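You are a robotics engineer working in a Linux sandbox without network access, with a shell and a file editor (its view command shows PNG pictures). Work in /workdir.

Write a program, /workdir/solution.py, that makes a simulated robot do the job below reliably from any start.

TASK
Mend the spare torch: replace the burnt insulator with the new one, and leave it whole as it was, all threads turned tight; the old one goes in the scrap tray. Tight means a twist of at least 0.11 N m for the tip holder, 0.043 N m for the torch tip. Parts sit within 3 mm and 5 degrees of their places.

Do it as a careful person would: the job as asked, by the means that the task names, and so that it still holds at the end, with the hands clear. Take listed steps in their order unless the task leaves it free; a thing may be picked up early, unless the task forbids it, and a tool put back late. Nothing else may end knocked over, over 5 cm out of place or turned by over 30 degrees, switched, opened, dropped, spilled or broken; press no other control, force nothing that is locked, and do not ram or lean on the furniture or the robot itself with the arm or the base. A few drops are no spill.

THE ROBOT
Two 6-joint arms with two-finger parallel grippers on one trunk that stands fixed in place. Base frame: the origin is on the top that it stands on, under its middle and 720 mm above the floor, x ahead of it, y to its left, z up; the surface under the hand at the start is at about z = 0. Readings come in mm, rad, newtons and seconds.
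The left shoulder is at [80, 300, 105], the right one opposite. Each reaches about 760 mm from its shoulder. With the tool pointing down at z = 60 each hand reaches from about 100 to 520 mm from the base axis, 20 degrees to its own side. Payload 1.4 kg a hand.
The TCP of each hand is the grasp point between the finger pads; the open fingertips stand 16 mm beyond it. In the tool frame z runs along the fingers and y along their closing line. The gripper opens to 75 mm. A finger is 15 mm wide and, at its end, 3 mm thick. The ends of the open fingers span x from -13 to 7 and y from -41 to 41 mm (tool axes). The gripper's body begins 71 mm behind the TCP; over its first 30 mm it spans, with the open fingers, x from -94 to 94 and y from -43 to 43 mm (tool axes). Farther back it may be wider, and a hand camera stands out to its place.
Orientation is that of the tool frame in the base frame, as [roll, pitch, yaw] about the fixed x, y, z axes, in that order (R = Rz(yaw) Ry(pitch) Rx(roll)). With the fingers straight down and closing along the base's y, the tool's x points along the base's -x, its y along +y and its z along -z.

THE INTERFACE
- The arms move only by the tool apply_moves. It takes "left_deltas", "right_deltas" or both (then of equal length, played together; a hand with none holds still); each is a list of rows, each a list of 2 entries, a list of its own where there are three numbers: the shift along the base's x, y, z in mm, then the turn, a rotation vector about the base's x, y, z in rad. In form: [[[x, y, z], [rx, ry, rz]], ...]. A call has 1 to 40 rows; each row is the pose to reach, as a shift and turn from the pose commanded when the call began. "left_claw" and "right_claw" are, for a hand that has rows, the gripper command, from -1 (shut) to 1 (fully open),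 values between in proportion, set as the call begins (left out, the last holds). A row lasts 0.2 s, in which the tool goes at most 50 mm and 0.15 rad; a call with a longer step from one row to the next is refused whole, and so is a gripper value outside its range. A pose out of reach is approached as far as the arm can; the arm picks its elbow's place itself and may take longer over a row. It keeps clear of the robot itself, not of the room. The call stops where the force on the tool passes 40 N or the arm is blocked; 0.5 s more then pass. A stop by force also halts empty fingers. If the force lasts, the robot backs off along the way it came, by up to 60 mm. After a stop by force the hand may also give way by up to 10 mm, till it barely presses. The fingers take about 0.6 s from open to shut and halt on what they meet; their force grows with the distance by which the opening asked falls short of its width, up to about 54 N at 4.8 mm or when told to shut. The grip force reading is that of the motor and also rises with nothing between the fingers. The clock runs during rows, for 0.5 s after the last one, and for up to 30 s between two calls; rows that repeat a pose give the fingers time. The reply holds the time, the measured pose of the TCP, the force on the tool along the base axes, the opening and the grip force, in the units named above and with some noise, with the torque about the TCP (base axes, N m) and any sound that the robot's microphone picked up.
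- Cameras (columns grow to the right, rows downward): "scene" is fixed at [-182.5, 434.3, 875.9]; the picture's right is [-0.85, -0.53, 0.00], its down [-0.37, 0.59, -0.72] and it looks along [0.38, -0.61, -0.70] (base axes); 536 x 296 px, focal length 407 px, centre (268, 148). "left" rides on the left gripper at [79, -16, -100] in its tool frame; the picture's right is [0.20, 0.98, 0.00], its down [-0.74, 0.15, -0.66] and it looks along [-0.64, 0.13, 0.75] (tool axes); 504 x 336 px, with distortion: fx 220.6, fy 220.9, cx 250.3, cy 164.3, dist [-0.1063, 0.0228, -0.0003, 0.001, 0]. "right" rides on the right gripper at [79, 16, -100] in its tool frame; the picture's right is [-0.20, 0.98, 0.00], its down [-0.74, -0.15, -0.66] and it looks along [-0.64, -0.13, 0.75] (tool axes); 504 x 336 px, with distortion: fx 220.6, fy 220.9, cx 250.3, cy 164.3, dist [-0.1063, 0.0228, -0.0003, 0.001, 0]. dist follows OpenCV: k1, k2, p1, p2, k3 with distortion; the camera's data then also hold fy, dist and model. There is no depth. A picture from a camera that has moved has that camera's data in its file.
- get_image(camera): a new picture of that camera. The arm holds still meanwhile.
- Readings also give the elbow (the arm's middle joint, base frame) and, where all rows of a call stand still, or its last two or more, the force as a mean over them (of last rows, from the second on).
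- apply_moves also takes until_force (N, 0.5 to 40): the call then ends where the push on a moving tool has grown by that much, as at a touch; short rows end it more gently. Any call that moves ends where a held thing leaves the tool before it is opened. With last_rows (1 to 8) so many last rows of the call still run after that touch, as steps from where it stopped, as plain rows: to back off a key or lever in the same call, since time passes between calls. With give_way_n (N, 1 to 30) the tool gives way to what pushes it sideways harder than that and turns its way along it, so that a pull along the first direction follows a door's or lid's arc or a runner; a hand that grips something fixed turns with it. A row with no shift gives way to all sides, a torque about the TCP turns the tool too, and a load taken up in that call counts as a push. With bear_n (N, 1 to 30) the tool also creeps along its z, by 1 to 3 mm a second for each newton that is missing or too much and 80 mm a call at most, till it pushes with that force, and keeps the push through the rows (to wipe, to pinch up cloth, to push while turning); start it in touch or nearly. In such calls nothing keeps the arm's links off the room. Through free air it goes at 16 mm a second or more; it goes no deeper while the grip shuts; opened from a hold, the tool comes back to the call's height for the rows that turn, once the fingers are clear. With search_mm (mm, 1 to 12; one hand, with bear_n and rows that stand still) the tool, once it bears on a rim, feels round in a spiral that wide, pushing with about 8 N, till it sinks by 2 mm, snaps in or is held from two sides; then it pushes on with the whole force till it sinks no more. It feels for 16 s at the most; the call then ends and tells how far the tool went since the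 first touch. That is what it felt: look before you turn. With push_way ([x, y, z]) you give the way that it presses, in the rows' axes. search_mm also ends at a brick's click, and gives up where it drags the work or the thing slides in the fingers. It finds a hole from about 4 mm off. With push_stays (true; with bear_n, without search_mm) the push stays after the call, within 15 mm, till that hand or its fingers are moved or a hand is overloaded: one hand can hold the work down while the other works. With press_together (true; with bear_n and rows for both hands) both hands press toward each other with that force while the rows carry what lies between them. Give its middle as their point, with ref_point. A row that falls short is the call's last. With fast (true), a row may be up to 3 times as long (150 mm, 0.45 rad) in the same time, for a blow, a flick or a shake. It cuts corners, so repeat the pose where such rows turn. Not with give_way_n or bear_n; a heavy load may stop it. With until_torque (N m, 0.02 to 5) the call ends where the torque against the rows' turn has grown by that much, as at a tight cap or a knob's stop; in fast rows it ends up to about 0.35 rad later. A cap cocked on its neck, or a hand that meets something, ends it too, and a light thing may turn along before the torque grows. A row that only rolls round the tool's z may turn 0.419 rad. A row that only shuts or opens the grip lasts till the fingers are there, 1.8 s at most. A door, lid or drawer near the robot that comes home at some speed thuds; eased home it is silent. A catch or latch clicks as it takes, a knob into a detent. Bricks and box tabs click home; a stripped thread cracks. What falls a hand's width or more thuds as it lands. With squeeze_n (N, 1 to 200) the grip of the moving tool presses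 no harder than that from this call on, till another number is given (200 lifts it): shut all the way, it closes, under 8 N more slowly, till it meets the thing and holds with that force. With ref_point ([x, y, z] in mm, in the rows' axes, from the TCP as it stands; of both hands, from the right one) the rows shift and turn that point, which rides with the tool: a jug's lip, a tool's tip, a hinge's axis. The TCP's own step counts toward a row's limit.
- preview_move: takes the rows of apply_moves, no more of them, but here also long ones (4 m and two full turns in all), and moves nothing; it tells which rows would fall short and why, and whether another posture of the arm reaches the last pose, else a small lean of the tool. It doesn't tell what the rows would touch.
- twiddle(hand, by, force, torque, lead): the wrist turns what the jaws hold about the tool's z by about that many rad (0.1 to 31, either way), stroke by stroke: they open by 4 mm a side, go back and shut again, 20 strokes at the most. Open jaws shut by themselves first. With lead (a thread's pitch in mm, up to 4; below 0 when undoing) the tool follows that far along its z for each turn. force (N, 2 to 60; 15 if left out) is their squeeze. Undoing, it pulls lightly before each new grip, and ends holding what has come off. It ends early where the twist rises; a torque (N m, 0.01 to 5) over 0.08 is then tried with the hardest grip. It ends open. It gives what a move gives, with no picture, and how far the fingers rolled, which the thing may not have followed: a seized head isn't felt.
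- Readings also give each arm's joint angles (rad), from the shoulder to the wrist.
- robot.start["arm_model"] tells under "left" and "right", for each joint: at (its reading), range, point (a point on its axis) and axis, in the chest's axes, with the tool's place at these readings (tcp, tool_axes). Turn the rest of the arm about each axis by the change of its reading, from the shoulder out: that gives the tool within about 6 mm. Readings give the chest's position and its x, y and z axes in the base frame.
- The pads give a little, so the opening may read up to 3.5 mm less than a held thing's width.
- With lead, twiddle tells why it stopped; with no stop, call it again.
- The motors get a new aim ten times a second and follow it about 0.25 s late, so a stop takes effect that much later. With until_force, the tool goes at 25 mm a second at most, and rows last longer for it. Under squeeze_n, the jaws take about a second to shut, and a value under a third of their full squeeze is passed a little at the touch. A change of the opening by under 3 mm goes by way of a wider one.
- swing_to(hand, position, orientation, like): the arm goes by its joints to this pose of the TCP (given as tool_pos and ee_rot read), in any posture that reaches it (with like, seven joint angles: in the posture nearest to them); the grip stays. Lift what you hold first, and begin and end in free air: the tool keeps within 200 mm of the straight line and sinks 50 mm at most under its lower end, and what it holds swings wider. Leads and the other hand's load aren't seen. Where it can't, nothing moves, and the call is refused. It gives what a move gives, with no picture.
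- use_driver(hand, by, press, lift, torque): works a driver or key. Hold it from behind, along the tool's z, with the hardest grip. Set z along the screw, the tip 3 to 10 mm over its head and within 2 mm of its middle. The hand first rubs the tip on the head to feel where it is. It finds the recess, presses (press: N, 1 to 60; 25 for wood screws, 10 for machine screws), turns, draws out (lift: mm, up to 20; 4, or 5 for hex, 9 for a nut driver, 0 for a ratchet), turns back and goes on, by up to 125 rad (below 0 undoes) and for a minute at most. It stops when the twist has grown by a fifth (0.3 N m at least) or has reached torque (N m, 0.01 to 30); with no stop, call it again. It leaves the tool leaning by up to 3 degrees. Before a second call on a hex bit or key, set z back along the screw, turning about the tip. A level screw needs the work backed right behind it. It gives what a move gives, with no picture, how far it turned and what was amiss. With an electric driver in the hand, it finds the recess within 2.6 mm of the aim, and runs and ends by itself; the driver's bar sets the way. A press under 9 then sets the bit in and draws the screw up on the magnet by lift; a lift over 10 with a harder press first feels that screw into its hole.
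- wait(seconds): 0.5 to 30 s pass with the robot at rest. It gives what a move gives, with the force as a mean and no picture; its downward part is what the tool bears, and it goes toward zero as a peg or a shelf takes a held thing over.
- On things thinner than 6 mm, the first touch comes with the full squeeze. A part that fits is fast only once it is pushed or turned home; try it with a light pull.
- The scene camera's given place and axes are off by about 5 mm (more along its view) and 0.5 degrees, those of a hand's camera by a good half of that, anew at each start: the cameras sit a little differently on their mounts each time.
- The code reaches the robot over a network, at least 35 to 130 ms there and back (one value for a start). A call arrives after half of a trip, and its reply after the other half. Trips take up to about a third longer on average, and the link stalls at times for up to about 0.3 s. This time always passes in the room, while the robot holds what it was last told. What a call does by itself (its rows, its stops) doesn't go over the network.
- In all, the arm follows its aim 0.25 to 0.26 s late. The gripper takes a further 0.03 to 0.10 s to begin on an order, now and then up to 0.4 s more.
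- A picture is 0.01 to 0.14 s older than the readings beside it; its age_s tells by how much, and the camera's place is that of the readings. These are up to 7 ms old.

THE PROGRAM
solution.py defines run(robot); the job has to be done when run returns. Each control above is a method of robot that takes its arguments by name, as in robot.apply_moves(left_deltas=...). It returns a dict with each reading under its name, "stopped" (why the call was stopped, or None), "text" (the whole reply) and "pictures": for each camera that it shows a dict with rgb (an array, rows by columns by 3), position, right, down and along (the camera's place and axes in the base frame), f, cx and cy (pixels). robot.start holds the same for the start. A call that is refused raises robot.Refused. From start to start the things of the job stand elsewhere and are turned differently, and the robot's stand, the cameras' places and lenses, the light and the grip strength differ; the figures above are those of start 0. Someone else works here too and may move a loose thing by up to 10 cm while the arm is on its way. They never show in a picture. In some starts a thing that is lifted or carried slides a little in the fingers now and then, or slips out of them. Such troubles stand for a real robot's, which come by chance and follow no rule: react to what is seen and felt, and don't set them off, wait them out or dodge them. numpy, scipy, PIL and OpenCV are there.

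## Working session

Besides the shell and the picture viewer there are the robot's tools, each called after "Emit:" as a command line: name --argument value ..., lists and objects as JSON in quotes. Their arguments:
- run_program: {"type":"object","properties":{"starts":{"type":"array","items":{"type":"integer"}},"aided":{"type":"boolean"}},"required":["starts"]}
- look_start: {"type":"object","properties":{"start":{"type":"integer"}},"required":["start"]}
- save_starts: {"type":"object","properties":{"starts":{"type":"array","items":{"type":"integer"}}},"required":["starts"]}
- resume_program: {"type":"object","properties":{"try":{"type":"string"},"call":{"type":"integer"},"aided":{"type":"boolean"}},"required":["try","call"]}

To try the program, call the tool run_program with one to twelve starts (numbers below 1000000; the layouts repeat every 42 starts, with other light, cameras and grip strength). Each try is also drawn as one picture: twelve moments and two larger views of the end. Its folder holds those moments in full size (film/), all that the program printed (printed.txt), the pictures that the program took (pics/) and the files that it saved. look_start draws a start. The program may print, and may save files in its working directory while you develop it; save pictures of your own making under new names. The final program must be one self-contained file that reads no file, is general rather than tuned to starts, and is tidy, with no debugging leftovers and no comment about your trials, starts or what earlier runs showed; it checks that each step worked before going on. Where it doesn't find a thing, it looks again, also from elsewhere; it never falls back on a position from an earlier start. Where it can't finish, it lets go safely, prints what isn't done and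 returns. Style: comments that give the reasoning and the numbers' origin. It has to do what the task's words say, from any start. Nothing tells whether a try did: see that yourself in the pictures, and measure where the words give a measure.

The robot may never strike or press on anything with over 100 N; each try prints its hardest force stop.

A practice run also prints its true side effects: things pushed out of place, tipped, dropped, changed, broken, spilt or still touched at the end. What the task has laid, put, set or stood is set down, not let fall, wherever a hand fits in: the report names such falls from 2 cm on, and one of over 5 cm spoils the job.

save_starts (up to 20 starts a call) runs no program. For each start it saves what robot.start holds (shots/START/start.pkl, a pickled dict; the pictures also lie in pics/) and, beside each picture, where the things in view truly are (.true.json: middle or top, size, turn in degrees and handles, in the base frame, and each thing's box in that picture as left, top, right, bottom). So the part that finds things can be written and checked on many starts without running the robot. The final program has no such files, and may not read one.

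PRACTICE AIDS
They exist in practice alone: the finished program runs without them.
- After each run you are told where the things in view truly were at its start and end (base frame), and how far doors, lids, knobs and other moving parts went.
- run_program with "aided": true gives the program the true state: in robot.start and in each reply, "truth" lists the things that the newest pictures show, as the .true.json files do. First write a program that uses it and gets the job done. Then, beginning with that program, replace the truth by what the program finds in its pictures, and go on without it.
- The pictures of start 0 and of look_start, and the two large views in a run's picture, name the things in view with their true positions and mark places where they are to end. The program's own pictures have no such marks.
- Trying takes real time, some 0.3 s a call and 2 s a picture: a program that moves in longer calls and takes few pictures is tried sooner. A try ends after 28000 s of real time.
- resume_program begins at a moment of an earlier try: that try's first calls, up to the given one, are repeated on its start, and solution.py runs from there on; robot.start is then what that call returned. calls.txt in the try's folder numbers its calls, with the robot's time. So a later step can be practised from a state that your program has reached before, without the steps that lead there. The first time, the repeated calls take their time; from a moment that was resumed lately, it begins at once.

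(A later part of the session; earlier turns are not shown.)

View /workdir/my/m.png

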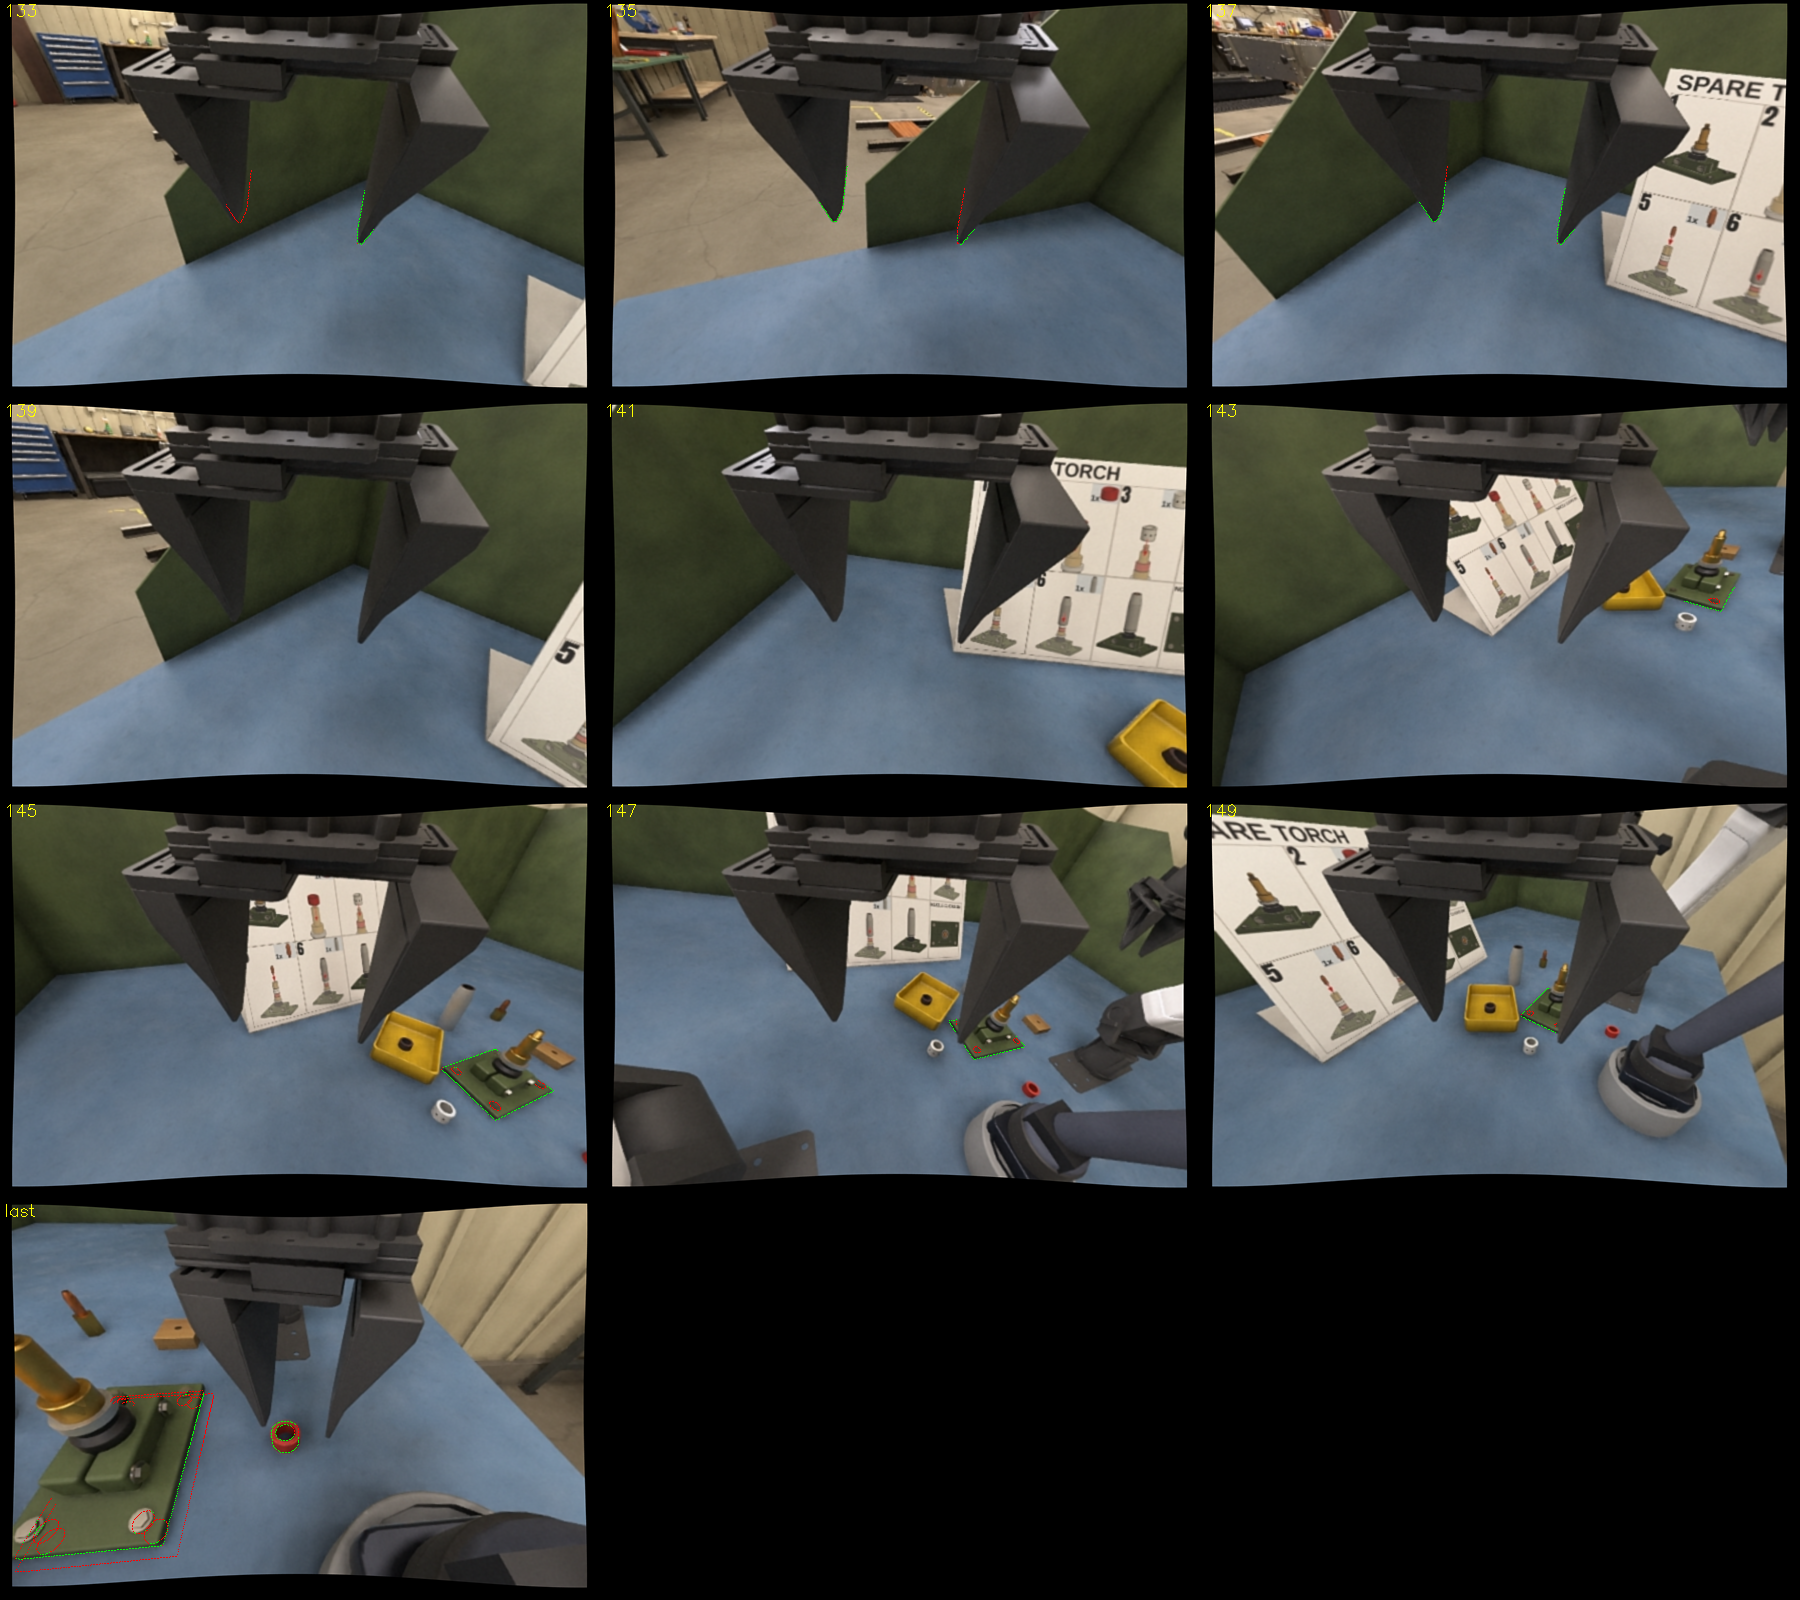

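```bash
cd /workdir; wc -l src/*; cat src/a_head.py src/b_things.py src/c_view.py
```

```text
   94 src/a_head.py
  111 src/b_things.py
  181 src/c_view.py
  234 src/d_hand.py
  108 src/e_bench.py
  719 src/f_job.py
   69 src/z_dev.py
 1516 total
"""Mend the spare torch: swap its burnt insulator for the new one and put it together again.

From the stem up the torch is: insulator, gas diffuser, tip holder (the tip rides in it) and
nozzle.  The parts come off in turn and stand on the bench, the burnt insulator goes in the scrap
tray, and they go back on in reverse order.

The arm's readings are off by millimetres and degrees, so all fine work is guided by the hand
camera: outlines of known shapes are fitted to the picture's edges.  The torch's base plate is the
landmark that tells where the hand truly is.  The last millimetre is found by feel.

Lengths are in mm, angles in rad, forces in N.  A pose is a 4 x 4 matrix.
"""
from collections import namedtuple

import cv2
import numpy as np
from numpy.linalg import inv, norm
from scipy.ndimage import map_coordinates
from scipy.spatial.transform import Rotation


class Trouble(Exception):
    """A step did not work."""


# ------------------------------------------------------------------------------------- geometry

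UP = np.array([0.0, 0.0, 1.0])


def turn(vector):
    return Rotation.from_rotvec(vector).as_matrix()


def pose(position=(0, 0, 0), rotation=np.eye(3)):
    matrix = np.eye(4)
    matrix[:3, :3], matrix[:3, 3] = rotation, position
    return matrix


def spin(angle):
    """A turn about the z axis, as a pose."""
    return pose(rotation=turn(angle * UP))


def carry(frame, points):
    return points @ frame[:3, :3].T + frame[:3, 3]


def gap(start, end):
    """Shift and rotation vector, in the outer axes, that take one pose to the other."""
    rotation = Rotation.from_matrix(end[:3, :3] @ start[:3, :3].T)
    return np.r_[end[:3, 3] - start[:3, 3], rotation.as_rotvec()]


def nudged(start, step):
    return pose(start[:3, 3] + step[:3], turn(step[3:]) @ start[:3, :3])


def raised(start, height):
    return pose(height * UP) @ start


def pointing_down(yaw, lean=0.0):
    """Tool axes with the fingers down, leaning away from the camera's side."""
    return turn(yaw * UP) @ turn([0, -lean, 0]) @ np.diag([-1.0, 1.0, -1.0])


def yaw_of(tool):
    return np.arctan2(-tool[0, 1], tool[1, 1])


def wrapped(angle):
    return (angle + np.pi) % (2 * np.pi) - np.pi


def grid(step, x, y=0, z=0):
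    """Offsets on a grid that reaches so far to both sides along each axis."""
    axes = [step * np.arange(-int(half / step), int(half / step) + 1) for half in (x, y, z)]
    return np.stack(np.meshgrid(*axes), -1).reshape(-1, 3).astype(float)


def lathe(*profile, sides=40):
    """Corners of a turned body, from (radius, height) pairs."""
    angles = np.arange(sides) * 2 * np.pi / sides
    return np.vstack([np.c_[r * np.cos(angles), r * np.sin(angles), np.full(sides, z)]
                      for r, z in profile])


def box(half_x, half_y, bottom, top):
    return np.array([[i * half_x, j * half_y, z]
                     for z in (bottom, top) for i in (-1, 1) for j in (-1, 1)], float)


# --------------------------------------------------------------------------------------- things
# A shape is a list of convex pieces, (corners, key); later pieces hide earlier ones.  The key is
# a weighting of red, green and blue that rises from the piece to what lies round it.  All sizes
# were measured in pictures from the hand cameras.

GREEN = (-0.65, 0, 1)       # blind to shadows on the blue bench
YELLOW = (-0.7, 0, 0.7)
RED = (-0.7, 0.7, 0)
BRIGHT = (0, 0, -1)
WHITE = (-1, 0, 0.4)
DARK = (0.3, 0.4, 0.3)
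FINGER = (-0.5, 0, 1)
ANY_EDGE = (0, 0, 0)        # metal mirrors its surroundings, so any step in colour counts
NO_EDGE = None              # the piece only hides others

TORCH_BASE = (
    [(box(40.16, 60.17, 2.44, 6.19), GREEN)]
    + [(lathe((6.15, 8.93)) + [28 * i, 48 * j, 0], BRIGHT) for i in (-1, 1) for j in (-1, 1)]
    + [(box(25, 32, 6, 26), NO_EDGE), (lathe((16.5, 20), (16.5, 36), (14.5, 50)), NO_EDGE)])
STEM = lathe((10.8, 50), (10.8, 62), (6.8, 91), (3.9, 100))
STEM_TOP = 100.0
TRAY = [(box(55, 45, 0, 28), YELLOW)]
TRAY_FLOOR = 4.0
TRUNK = ((55, 45), (34, 100), (20, 400))        # radius and height of its steps
ARM_FOOT = (72, 130)                            # the robot keeps its hands out of this cylinder
PITCH = 1.25                                    # of the tip holder's thread
THREAD_START = 96.0                             # height of the holder's foot before it bites


class Part:
    """A turned part of the torch.  Its frame has the origin in the middle of its foot.

    seat: height of the foot on the torch.  rims: heights of the edges on which it can catch when
    put on, each with the tilt that it has room for there.  pinch: height over the foot at which the
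    finger pads take it.
    """

    def __init__(self, name, shape, seat, rims, pinch, width, squeeze):
        self.name, self.shape, self.seat, self.rims = name, shape, seat, rims
        self.pinch, self.width, self.squeeze = pinch, width, squeeze
        self.corners = np.vstack([corners for corners, _ in shape])
        self.height = self.corners[:, 2].max()
        self.radius = norm(self.corners[:, :2], axis=1).max()
        self.place = None       # pose on the bench or the torch; None while held or lost
        self.last_at = np.zeros(3)      # where to begin looking for it when it is lost


def ring(height, key):
    return [(lathe((10.5, 0), (10.5, height)), key), (lathe((7.1, height)), ANY_EDGE)]


def torch_parts():
    """The parts from the top down, and the new insulator.

    The fingertips end 6 mm beyond the pinch, so they stay 3.5 mm or more clear of what is below.
    The nozzle is taken low, since it has to rise 90 mm and the arm reaches only so high; 8 mm
    lower, its top would meet the palm.
    """
    nozzle = [(lathe((14.45, 0), (14.45, 67.2), (10.27, 88)), ANY_EDGE), (lathe((10.27, 88)), DARK)]
    holder = [(lathe((9.2, 0), (9.2, 22)), ANY_EDGE),
              (lathe((4.83, 22), (4.83, 39.9), (2.87, 46)), ANY_EDGE)]
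    insulator = dict(seat=62, rims={91: 0.18}, pinch=9.5, width=21, squeeze=25)
    return (Part('nozzle', nozzle, seat=50, rims={114: 0.16, 92: 0.1}, pinch=22, width=29,
                 squeeze=45),
            Part('tip holder', holder, seat=92, rims={100: 0.18}, pinch=11, width=18.5, squeeze=45),
            Part('gas diffuser', ring(18, WHITE), **dict(insulator, seat=74, pinch=11)),
            Part('burnt insulator', ring(12, ANY_EDGE), **insulator),
            Part('new insulator', ring(12, RED), **insulator))


def torch_tip():
    """The tip is never taken out of its holder, only tried for tightness."""
    return Part('torch tip', [(lathe((4.83, 0), (2.87, 24)), ANY_EDGE)], seat=114, rims={},
                pinch=10, width=9.7, squeeze=30)


PINCH_POINT = np.array([0.0, 0.0, 10.0])        # in the tool frame, 6 mm short of the fingertips
FULLY_OPEN = 75.0


def finger_piece(side, opening, *sections):
    """Part of a finger, from cross-sections (z, least x, greatest x, thickness) in tool axes."""
    return np.array([[x, side * (opening / 2 + 0.25 + y), z]
                     for z, *xs, thickness in sections for x in xs for y in (0, thickness)])


def gripper_shape(opening):
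    tips = [finger_piece(side, opening, (16, -4.85, 6, 2.73), (-20, -37.4, 7.48, 8.12))
            for side in (-1, 1)]
    roots = [finger_piece(side, opening, (-7, -28, 9, 9), (-50, -90, 12, 47), (-66, -90, 12, 47))
             for side in (-1, 1)]
    rail = box(53, 60, -85, -65) - [41, 0, 0]
    return [(tip, FINGER) for tip in tips] + [(piece, NO_EDGE) for piece in roots + [rail]]


def gripper_points(opening):
    """Points on the underside of the hand, at most 8 mm apart, to test for room."""
    def patch(x0, x1, y0, y1, z):
        return [(x, y, z) for x in np.linspace(x0, x1, int((x1 - x0) / 8) + 2)
                for y in np.linspace(y0, y1, int((y1 - y0) / 8) + 2)]

    half, finger = opening / 2, []
    for z in np.linspace(16, -45, 10):
        back, front, thickness = (np.interp(-z, [-16, 20, 45], values)
                                  for values in ([-5, -37, -90], [6, 8, 12], [3, 8, 47]))
        finger += patch(back, front, half, half + thickness, z)
    body = patch(-94, 12, -half - 47, half + 47, -55)
    camera = patch(60, 94, -32, 32, -85) + patch(12, 60, -32, 32, -110)
    return np.vstack([finger, np.multiply(finger, [1, -1, 1]), body, camera])


# --------------------------------------------------------------------------------------- seeing

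Fit = namedtuple('Fit', 'pose share count')     # share of the outline's points that met an edge


class View:
    """A picture from a hand camera, undistorted and colour-balanced on the blue bench top."""

    SIZE = (600, 400)                           # room for the picture once it is undistorted
    MIDDLE = np.array([300.0, 200.0])
    BENCH_COLOUR = np.array([95.0, 112.0, 130.0])

    def __init__(self, picture, tool, mount, opening):
        self.tool, self.mount, self.opening, self.focus = tool, mount, opening, picture['f']
        self.drawn = []  #DEV
        self.anchored = False       # whether the torch's plate has told where the camera truly is
        lens = np.array([[self.focus, 0, picture['cx']],
                         [0, picture.get('fy', self.focus), picture['cy']], [0, 0, 1]])
        ideal = np.array([[self.focus, 0, self.MIDDLE[0]], [0, self.focus, self.MIDDLE[1]],
                          [0, 0, 1]])
        maps = cv2.initUndistortRectifyMap(lens, np.array(picture.get('dist', np.zeros(5)), float),
                                           None, ideal, self.SIZE, cv2.CV_32FC1)
        rgb = np.asarray(picture['rgb'], np.float32)
        rgb *= (self.BENCH_COLOUR / self.bench_colour(rgb)).astype(np.float32)
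        self.image = cv2.remap(cv2.GaussianBlur(rgb, (0, 0), 0.6), *maps, cv2.INTER_CUBIC)
        self.valid = cv2.erode(cv2.remap(np.ones(rgb.shape[:2], np.uint8), *maps,
                                         cv2.INTER_NEAREST), np.ones((7, 7), np.uint8)) > 0
        red, green, blue = np.moveaxis(cv2.GaussianBlur(self.image, (0, 0), 0.8), 2, 0)
        # The bench has blue = 1.37 red, in light and in shade; grey things have about 1.
        self.bench = (blue > 1.17 * red) & (blue > 1.05 * green) & (blue > 55)
        self.colours = {GREEN: (green > 1.2 * blue) & (green > red) & (green > 30),
                        YELLOW: (green > 1.8 * blue) & (green > 0.65 * red) & (red > 90),
                        RED: (red > 1.6 * green) & (red > 1.4 * blue) & (red > 70)}

    @staticmethod
    def bench_colour(rgb):
        """The bench is the bluest large thing in sight."""
        pixels = rgb[::4, ::4].reshape(-1, 3)
        pixels = pixels[pixels[:, 2] > 60]
        blueness = pixels[:, 2] / (pixels[:, 0] + 1)
        return np.median(pixels[blueness > 0.93 * np.percentile(blueness, 85)], 0)

    @property
    def camera(self):
        return self.tool @ self.mount

    def project(self, points):
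        seen = carry(inv(self.camera), points)
        return self.MIDDLE + self.focus * seen[..., :2] / np.maximum(seen[..., 2:], 5)

    def on_level(self, pixels, height):
        """Where the rays through these pixels meet a level plane; nan if they never do."""
        rays = np.c_[(pixels - self.MIDDLE) / self.focus, np.ones(len(pixels))]
        rays, origin = rays @ self.camera[:3, :3].T, self.camera[:3, 3]
        drop = np.where(rays[:, 2] < -0.1, rays[:, 2], np.nan)
        return origin + rays * ((height - origin[2]) / drop)[:, None]

    def sample(self, image, pixels):
        columns = np.clip(np.rint(pixels[..., 0]), 0, self.SIZE[0] - 1).astype(int)
        rows = np.clip(np.rint(pixels[..., 1]), 0, self.SIZE[1] - 1).astype(int)
        return image[rows, columns]

    def fingers(self, back_to=-np.inf):
        """The pieces of the gripper, as far back from the camera as to a plane of the tool's x."""
        return [carry(self.tool, np.maximum(corners, [back_to, -np.inf, -np.inf]))
                for corners, _ in gripper_shape(self.opening)]

    def open_sight(self, hidden):
        """Mask of the pixels that none of these convex bodies covers."""
        covered = np.zeros(self.valid.shape, np.uint8)
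        for corners in hidden:
            hull = cv2.convexHull(np.rint(self.project(corners)).astype(np.int32))
            cv2.fillConvexPoly(covered, hull, 1)
        return self.valid & (cv2.dilate(covered, np.ones((3, 3), np.uint8)) == 0)

    def outline(self, shape, place):
        """Points along the shape's outline, with their outward normals in the picture and keys."""
        hulls, found = [], []
        for corners, _ in shape:
            corners = carry(place, corners)
            pixels = self.project(corners)
            order = cv2.convexHull(pixels.astype(np.float32), returnPoints=False)[:, 0]
            sides = np.roll(pixels[order], -1, 0) - pixels[order]
            lengths = norm(sides, axis=1) + 1e-9
            hulls.append((corners[order], pixels[order], lengths,
                          sides[:, ::-1] * [1, -1] / lengths[:, None]))
        for index, ((_, key), (corners, _, lengths, normals)) in enumerate(zip(shape, hulls)):
            if key is NO_EDGE:
                continue
            ends = np.cumsum(lengths)
            along = np.arange(0, ends[-1] - 1e-6, max(1.5, ends[-1] / 400))
            side = np.searchsorted(ends, along, 'right')
            back = ((ends[side] - along) / lengths[side])[:, None]
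            points = corners[side] * back + corners[(side + 1) % len(corners)] * (1 - back)
            pixels, free = self.project(points), np.ones(len(points), bool)
            for _, rim, _, outward in hulls[index + 1:]:
                free &= (pixels @ outward.T - (rim * outward).sum(1)).max(1) > 1.5
            found.append((points[free], normals[side][free], np.tile(key, (free.sum(), 1))))
        return [np.vstack(column) for column in zip(*found)]

    @staticmethod
    def contrast(change, keys):
        """How much a change of colour, from inside to outside, is like the edge looked for."""
        unkeyed = np.hypot(0.5 * change.mean(-1), change[..., 2] - change[..., 0])
        return np.where(keys.any(-1), (change * keys).sum(-1), unkeyed)

    def search(self, shape, places, offsets, hidden):
        """Of these poses, each shifted by each offset, the one whose outline meets most edges."""
        sight, best = self.open_sight(hidden), (-np.inf, None)
        for place in places:
            points, normals, keys = (values[::2] for values in self.outline(shape, place))
            pixels = self.project(points + offsets[:, None])
            change = (self.sample(self.image, pixels + 2 * normals)
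                      - self.sample(self.image, pixels - 2 * normals))
            edges = np.clip(self.contrast(change, keys), -25, 25) * self.sample(sight, pixels)
            scores = edges.mean(1)
            if scores.max() > best[0]:
                best = scores.max(), pose(offsets[scores.argmax()]) @ place
        return best[1]

    def edges(self, pixels, normals, keys, reach):
        """Distance along each normal to the best edge within reach, and a weight for it."""
        steps = np.arange(-reach - 1.5, reach + 1.51, 0.5)
        x, y = np.moveaxis(pixels[:, None] + normals[:, None] * steps[:, None], 2, 0)
        profile = np.stack([map_coordinates(self.image[..., c], [y, x], order=1)
                            for c in range(3)], -1)
        slope, steps = self.contrast(profile[:, 4:] - profile[:, :-4], keys[:, None]), steps[2:-2]
        before, here, after = slope[:, :-2], slope[:, 1:-1], slope[:, 2:]
        peaks = np.where((here >= before) & (here > after) & (here > 6), here, 0)
        best = (np.sqrt(peaks) * np.exp(-0.5 * (steps[1:-1] / reach) ** 2)).argmax(1)
        before, here, after, peaks = (values[np.arange(len(best)), best]
                                      for values in (before, here, after, peaks))
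        vertex = 0.25 * (before - after) / np.minimum(before - 2 * here + after, -1e-6)
        return steps[1:-1][best] + np.clip(vertex, -0.5, 0.5), np.minimum(peaks / 20, 1)

    def fit(self, shape, place, frame, spread, hidden, reaches=(4, 3, 2, 1.5, 1.5)):
        """Move a shape onto the picture's edges.

        It may shift along and turn about the axes of frame; spread holds the six standard
        deviations with which it is expected to.  reaches: how far (px) each round looks for edges.
        """
        sight, spread, state = self.open_sight(hidden), np.array(spread, float), np.zeros(6)
        to_camera, fitted = inv(self.camera), place
        for reach in reaches:
            points, normals, keys = self.outline(shape, fitted)
            visible = self.sample(sight, self.project(points))
            if visible.sum() < 12:
                return Fit(place, 0.0, 0)
            points, normals, keys = points[visible], normals[visible], keys[visible]
            miss, weights = self.edges(self.project(points), normals, keys, reach)
            seen = carry(to_camera, points)
            pull = np.c_[normals, -(normals * seen[:, :2]).sum(1) / seen[:, 2]]
            pull = self.focus / seen[:, 2:] * pull @ (to_camera @ frame)[:3, :3]
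            slopes = np.c_[pull, np.cross(carry(inv(frame), points), pull)] * spread
            step = np.zeros(6)
            for _ in range(4):
                # Cauchy weights: edges that belong to something else count for little.
                robust = weights / (1 + ((miss - slopes @ step) / (0.3 * reach)) ** 2)
                weighted = slopes.T * robust / (0.5 * reach) ** 2
                step = np.linalg.solve(weighted @ slopes + np.eye(6), weighted @ miss - state)
            state += step
            shift, rotation = np.split(state * spread, 2)
            fitted = frame @ pose(shift, turn(rotation)) @ inv(frame) @ place
        met = (weights > 0.35) & (np.abs(miss - slopes @ step) < 0.9)
        self.drawn.append((self.project(points), met))  #DEV
        return Fit(fitted, met.mean(), len(met))

    def patches(self, colour, height, least, most):
        """Middles of the patches of a colour that cover so many mm2 of the plane at a height."""
        mask = cv2.morphologyEx(self.colours[colour].astype(np.uint8), cv2.MORPH_CLOSE,
                                np.ones((3, 3), np.uint8))
        found = []
        for contour in cv2.findContours(mask, cv2.RETR_EXTERNAL, cv2.CHAIN_APPROX_SIMPLE)[0]:
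            rim = self.on_level(cv2.convexHull(contour)[:, 0].astype(float), height)
            if len(rim) > 2 and (norm(rim, axis=1) < 800).all():
                moments = cv2.moments(rim[:, :2].astype(np.float32))
                if least < moments['m00'] < most:
                    found.append(np.array([moments['m10'], moments['m01'], 0]) / moments['m00'])
        return found
```

```bash
cd /workdir; cat src/d_hand.py src/e_bench.py
```

```text
# --------------------------------------------------------------------------------------- moving

class Chain:
    """Kinematics of one arm, as its motors read it."""

    SCALE = np.array([1, 1, 1, 200, 200, 200.0])        # a turn counts like a 200 mm lever

    def __init__(self, start, side):
        model, chest = start['arm_model'][side], np.array(start['chest position'])
        self.used = [i for i, axis in enumerate(model['axis']) if np.any(axis)]
        self.at = np.array(model['at'])[self.used]
        self.low, self.high = np.array(model['range'])[self.used].T
        self.points = np.array(model['point'])[self.used] + chest
        self.axes = np.array(model['axis'])[self.used]
        self.axes /= norm(self.axes, axis=1)[:, None]
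        self.tool = pose(model['tcp'] + chest,
                         Rotation.from_matrix(np.transpose(model['tool_axes'])).as_matrix())

    def linkage(self, joints):
        """The tool's pose and its Jacobian."""
        link, points, axes = np.eye(4), [], []
        for rotation, point, axis in zip(turn(self.axes * (joints - self.at)[:, None]),
                                         self.points, self.axes):
            points.append(carry(link, point))
            axes.append(link[:3, :3] @ axis)
            link = link @ pose(point - rotation @ point, rotation)
        tool = link @ self.tool
        return tool, np.c_[np.cross(axes, tool[:3, 3] - points), axes].T

    def forward(self, joints):
        return self.linkage(joints)[0]

    def inverse(self, target, joints):
        """Joint angles for a pose, found from these on; None if there are none."""
        for _ in range(25):
            tool, slopes = self.linkage(joints)
            error, slopes = gap(tool, target) * self.SCALE, slopes * self.SCALE[:, None]
            if np.abs(error).max() < 0.01:
                return joints
            step = np.linalg.solve(slopes.T @ slopes + np.eye(6), slopes.T @ error)
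            joints = joints + step * min(1, 0.5 / np.abs(step).max())
        return None


class Hand:
    """One arm with its gripper and camera.  Its poses are true ones, as far as they are known."""

    # Expected errors of the readings: six joint offsets, then shift and turn of the arm's foot.
    # The foot's are wide, since the torch's first sighting defines the frame that is worked in.
    ERROR_SPREAD = np.array([.02, .015, .015, .04, .04, .06, 20, 20, 4, .012, .012, .06])
    PLAY = np.array([0.8, 0.8, 0.6, 0.004, 0.004, 0.004])       # what the gears' backlash adds
    STIFFNESS = np.array([80, 80, 80, 10, 10, 10.0])            # N m/rad; 0.7 N/mm at the tool

    def __init__(self, robot, side):
        self.robot, self.side, self.chain = robot, side, Chain(robot.start, side)
        self.shoulder = self.chain.points[0] * [1, 1, 0]
        self.inward = -np.sign(self.shoulder[1])
        self.read(robot.start)
        self.command = self.joints.copy()
        self.friction = np.ones(6)      # as a multiple of the usual
        self.errors, self.remainder, self.sightings = np.zeros(12), np.zeros(6), {}
        picture = robot.start['pictures'][side]
        axes = Rotation.from_matrix(np.c_[picture['right'], picture['down'], picture['along']])
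        self.mount = inv(self.chain.forward(self.joints)) @ pose(picture['position'],
                                                                 axes.as_matrix())
        self.part = None
        self.hold = self.first_hold = None      # the part's pose in the tool: now, and as gripped
        self.awake = False

    def read(self, reply):
        def value(name):
            return np.array(reply[f'{self.side}_{name}'], float)

        # The tool's pose is given more finely than the joint angles, so they are refined from it.
        tool = pose(value('tool_pos'), Rotation.from_euler('xyz', value('ee_rot')).as_matrix())
        rough = value('joint angles')[self.chain.used]
        fine = self.chain.inverse(tool, rough)
        self.joints = rough if fine is None else fine
        self.opening, self.reply = float(value('opening')), reply

    # Where the hand truly is.

    def foot(self):
        rotation = turn(self.errors[9:])
        return pose(self.errors[6:9] + self.shoulder - rotation @ self.shoulder, rotation)

    def pose_at(self, joints):
        return nudged(self.foot() @ self.chain.forward(joints + self.errors[:6]), self.remainder)

    @property
    def pose(self):
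        return self.pose_at(self.joints)

    def sighted(self, true_pose):
        """Learn from a pose that the camera measured: fit the arm's errors to all such poses."""
        self.sightings[tuple(np.round(self.joints / 0.25))] = self.joints, true_pose
        self.remainder = np.zeros(6)
        for _ in range(2):
            rows, misses = [np.diag(1 / self.ERROR_SPREAD)], [-self.errors / self.ERROR_SPREAD]
            foot = self.foot()
            for joints, seen in self.sightings.values():
                tool, slopes = self.chain.linkage(joints + self.errors[:6])
                tool = foot @ tool
                by_foot = np.eye(6)
                by_foot[:3, 3:] = np.cross(np.eye(3), tool[:3, 3] - self.shoulder).T
                rows.append(np.c_[np.kron(np.eye(2), foot[:3, :3]) @ slopes, by_foot]
                            / self.PLAY[:, None])
                misses.append(gap(tool, seen) / self.PLAY)
            self.errors = self.errors + np.linalg.lstsq(np.vstack(rows), np.concatenate(misses),
                                                        rcond=None)[0]
        self.remainder = gap(self.pose, true_pose)

    def look(self):
        picture = self.robot.get_image(camera=self.side)['pictures'][self.side]
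        return View(picture, self.pose, self.mount, self.opening)

    # What it can reach.

    def bearing(self, point):
        return np.arctan2(point[1] - self.shoulder[1], point[0] - self.shoulder[0])

    def joints_for(self, target, margin=0.03):
        """Joint angles that put the tool at a pose, or None if that is out of reach."""
        bearing = self.bearing(target[:3, 3])
        guess = np.array([self.inward * bearing, 0.4, 1.3, 1.2, np.pi / 2,     # the arms are mirrored
                          self.inward * wrapped(bearing - yaw_of(target))])
        joints = self.chain.inverse(inv(self.foot()) @ nudged(target, -self.remainder), guess)
        if joints is None:
            return None
        joints = joints - self.errors[:6]
        inside = (joints > self.chain.low + margin) & (joints < self.chain.high - margin)
        return joints if inside.all() else None

    def joints_near(self, target):
        """As joints_for, but the fingers may lean outward, which lets the arm reach higher."""
        outward = turn(self.bearing(target[:3, 3]) * UP)[:, 0]
        for lean in np.arange(0, 0.9, 0.04):
            joints = self.joints_for(nudged(target, np.r_[0, 0, 0, lean * np.cross(outward, UP)]))
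            if joints is not None:
                return joints
        raise Trouble(f'the {self.side} hand cannot reach {target[:3, 3].round()}')

    def line(self, start, end, stride=8.0):
        """Joint angles along a straight line, leaving out its start."""
        step = gap(start, end)
        count = int(max(norm(step[:3]) / stride, norm(step[3:]) / 0.08)) + 1
        return [self.joints_near(nudged(start, step * (i + 1) / count)) for i in range(count)]

    # Moves.

    def rows(self, commands):
        start = self.chain.forward(self.command)
        steps = [gap(start, self.chain.forward(joints)) for joints in commands]
        return {f'{self.side}_deltas': [[step[:3].tolist(), step[3:].tolist()] for step in steps]}

    def send(self, commands, **options):
        """Command these joint angles in turn.  Returns why the robot stopped early, or None."""
        fine, last = [], self.command
        for joints in commands:
            step = gap(self.chain.forward(last), self.chain.forward(joints))
            count = int(max(norm(step[:3]) / 40, norm(step[3:]) / 0.13)) + 1    # a row's limits
            fine += [last + (joints - last) * (i + 1) / count for i in range(count)]
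            last = joints
        for first in range(0, len(fine), 40):
            batch = fine[first:first + 40]
            self.read(self.robot.apply_moves(**self.rows(batch), **options))
            short = 'out of reach' if 'out of reach' in self.reply['text'] else None
            if short or self.reply['stopped']:
                note('  STOPPED', extra(self.reply))  #DEV
                self.command = self.joints.copy()       # the robot has taken up where it stands
                return short or self.reply['stopped']
            self.command = batch[-1]
        return None

    def lag(self, joints):
        """How far friction keeps each joint behind its command; the shoulder's grows with its load."""
        shoulder = max(0.014 + 0.015 * joints[1], 0.007)
        return self.friction * [0.0052, shoulder, 0.0155, 0.0117, 0.0095, 0.008]

    def follow(self, path, free=True, **options):
        """Take the joints along a path, commanding each one ahead by what its friction holds back.

        The wrist needs three rows of rest to arrive.  After a free move, where nothing but friction
        holds the joints back, the place they got to tells a little about it and about their sag.
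        """
        commands, way, anchor = [], np.zeros(6), self.joints
        for joints in path:
            moved = np.abs(joints - anchor) > 0.0015
            way, anchor = np.where(moved, np.sign(joints - anchor), way), np.where(moved, joints,
                                                                                   anchor)
            commands.append(np.clip(joints + way * self.lag(joints), self.chain.low + 0.005,
                                    self.chain.high - 0.005))
        stopped = self.send(commands + commands[-1:] * 3, **options)
        if stopped and not ('until_torque' in options and 'torque' in stopped):
            raise Trouble(f'the {self.side} hand was stopped ({stopped})')
        if free:
            short = np.clip(path[-1] - self.joints, -0.01, 0.01) * np.abs(way)
            self.command = self.command - 0.15 * short
            self.friction += 0.03 * way * short / self.lag(self.joints)
        return stopped

    def go(self, target, within=1.5, tries=3):
        """Go straight to a pose through free air, correcting until the readings say it is there."""
        for _ in range(tries):
            error = gap(self.pose, target)
            if norm(error[:3]) < within and norm(error[3:]) < 0.01 * within + 0.004:
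                break
            self.follow(self.line(self.pose, target))
            print('      go', error.round(1)[:3], '->', (gap(self.pose, target) * [1, 1, 1, 57, 57, 57]).round(1))  #DEV

    def press(self, force):
        """Bear down so much harder.

        Each joint is commanded ahead by its own share of the load.  Just aiming deeper would tilt
        the wrist, and with it the part.
        """
        ahead = -force * self.chain.linkage(self.joints)[1][2] / 1000 / self.STIFFNESS
        self.send([self.command + ahead * min(i / 6, 1) for i in range(1, 10)])

    def relax(self):
        """Command the pose that the arm has, so that it presses on nothing."""
        self.send([self.joints.copy()])

    def grips(self, part):
        """Whether the fingers stand as wide as a part; the pads give by up to 3.5 mm."""
        return -4 < self.opening - part.width < 2

    def open_to(self, opening):
        self.send([self.command] * 2, **{f'{self.side}_claw': 2 * opening / FULLY_OPEN - 1})

    def shut(self, squeeze):
        self.send([self.command] * 5, squeeze_n=squeeze, **{f'{self.side}_claw': -1})


# ------------------------------------------------------------------------------------ the bench

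class Bench:
    """What is known of the things on the bench and of the room between them."""

    CELL, CORNER, CELLS = 3.0, np.array([-120.0, -600.0]), (240, 380)
    LEVELS = (8, 16, 24, 32, 42, 54, 68, 84, 100, 120, 140, 165, 190, 215)
    UNSEEN = 400.0

    def __init__(self, parts, shoulders):
        self.parts, self.shoulders, self.torch, self.tray = parts, shoulders, None, None
        self.heights = np.full(self.CELLS, self.UNSEEN, np.float32)
        self.cells = self.CORNER + self.CELL * np.moveaxis(np.indices(self.CELLS), 0, 2)
        for shoulder in shoulders:      # out of the cameras' sight, and under the arm anyway
            self.heights[self.distance(shoulder) < 170] = 30

    def distance(self, point):
        return norm(self.cells - point[:2], axis=2)

    def seat(self, height):
        return pose(self.torch[:3, 3] + height * UP)

    def on_torch(self, place):
        return place is not None and norm(place[:2, 3] - self.torch[:2, 3]) < 4

    def bodies(self, but=None):
        """Corners of the stem and of the parts that stand or lie about."""
        return [carry(self.torch, STEM)] + [carry(part.place, part.corners) for part in self.parts
                                            if part.place is not None and part is not but]

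    def carve(self, view):
        """A ray that ends on bare bench shows that all it passes over is lower than the ray."""
        bare = cv2.morphologyEx((view.bench & view.valid).astype(np.uint8), cv2.MORPH_OPEN,
                                np.ones((3, 3), np.uint8))
        lens = np.array([[view.focus, 0, view.MIDDLE[0]], [0, view.focus, view.MIDDLE[1]], [0, 0, 1]])
        to_camera = inv(view.camera)[:3]
        depth = self.cells @ to_camera[2, :2] + to_camera[2, 3]
        for level in self.LEVELS:
            plane = np.c_[to_camera[:, [1, 0]] * self.CELL, to_camera @ [*self.CORNER, level, 1]]
            passed = cv2.warpPerspective(bare, lens @ plane, self.CELLS[::-1],
                                         flags=cv2.WARP_INVERSE_MAP | cv2.INTER_NEAREST) > 0
            passed &= depth + level * to_camera[2, 2] > 20
            self.heights[passed] = np.minimum(self.heights[passed],
                                              level if level > self.LEVELS[0] else 0)

    def footprint(self, corners):
        cells = np.rint((corners[:, :2] - self.CORNER) / self.CELL).astype(np.int32)
        return cv2.fillConvexPoly(np.zeros(self.CELLS, np.uint8),
                                  cv2.convexHull(cells[:, ::-1].copy()), 1) > 0

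    def forget(self, corners):
        """A known thing stands, or stood, here: the carved relief need not show it."""
        outline = self.footprint(corners).astype(np.uint8)
        self.heights[cv2.dilate(outline, disc(12 / self.CELL)) > 0] = 0

    def block(self, point):
        """Something unknown stands here."""
        self.heights[self.distance(point) < 40] = 60

    def relief(self, without=()):
        """Heights of all that is in the way: the carved relief, with the known things drawn in."""
        heights = self.heights.copy()
        # The torch hides the bench close behind it from most places, but nothing tall is there.
        # The same goes for the robot's trunk.
        near = (self.distance(self.torch[:3, 3]) < 85) | (self.distance(np.zeros(2)) < 80)
        heights[near] = np.minimum(heights[near], 28)
        things = [lathe(step) for step in TRUNK]
        things += [lathe(ARM_FOOT) + shoulder for shoulder in self.shoulders]
        things += [carry(self.torch, corners) for corners, _ in TORCH_BASE]
        if 'stem' not in without:
            things += [carry(self.torch, lathe((radius, top))) for radius, top in
                       ((10.8, 62), (6.8, 91), (3.9, STEM_TOP))]
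        things += [carry(part.place, part.corners) for part in self.parts
                   if part.place is not None and part not in without]
        if self.tray is not None:
            heights[self.footprint(carry(self.tray, TRAY[0][0]))] = 28
            heights[self.footprint(carry(self.tray, box(48, 38, 0, 0)))] = 0
        for corners in things:
            inside = self.footprint(corners)
            heights[inside] = np.maximum(heights[inside], corners[:, 2].max())
        return heights


def disc(radius):
    size = 2 * int(round(radius)) + 1
    return cv2.getStructuringElement(cv2.MORPH_ELLIPSE, (size, size))


class Room:
    """Tells how far a cloud of points stays from a relief."""

    MARGINS = (3, 6, 9, 15)

    def __init__(self, relief):
        self.grown = [cv2.dilate(np.where(relief > 0, relief + margin, -np.inf).astype(np.float32),
                                 disc(margin / Bench.CELL)) for margin in self.MARGINS]

    def clearance(self, points):
        cells = np.rint((points[:, :2] - Bench.CORNER) / Bench.CELL).astype(int)
        rows, columns = np.clip(cells, 0, np.subtract(Bench.CELLS, 1)).T
        kept = 0
        for margin, heights in zip(self.MARGINS, self.grown):
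            if (points[:, 2] < heights[rows, columns]).any():
                break
            kept = margin
        return kept
```

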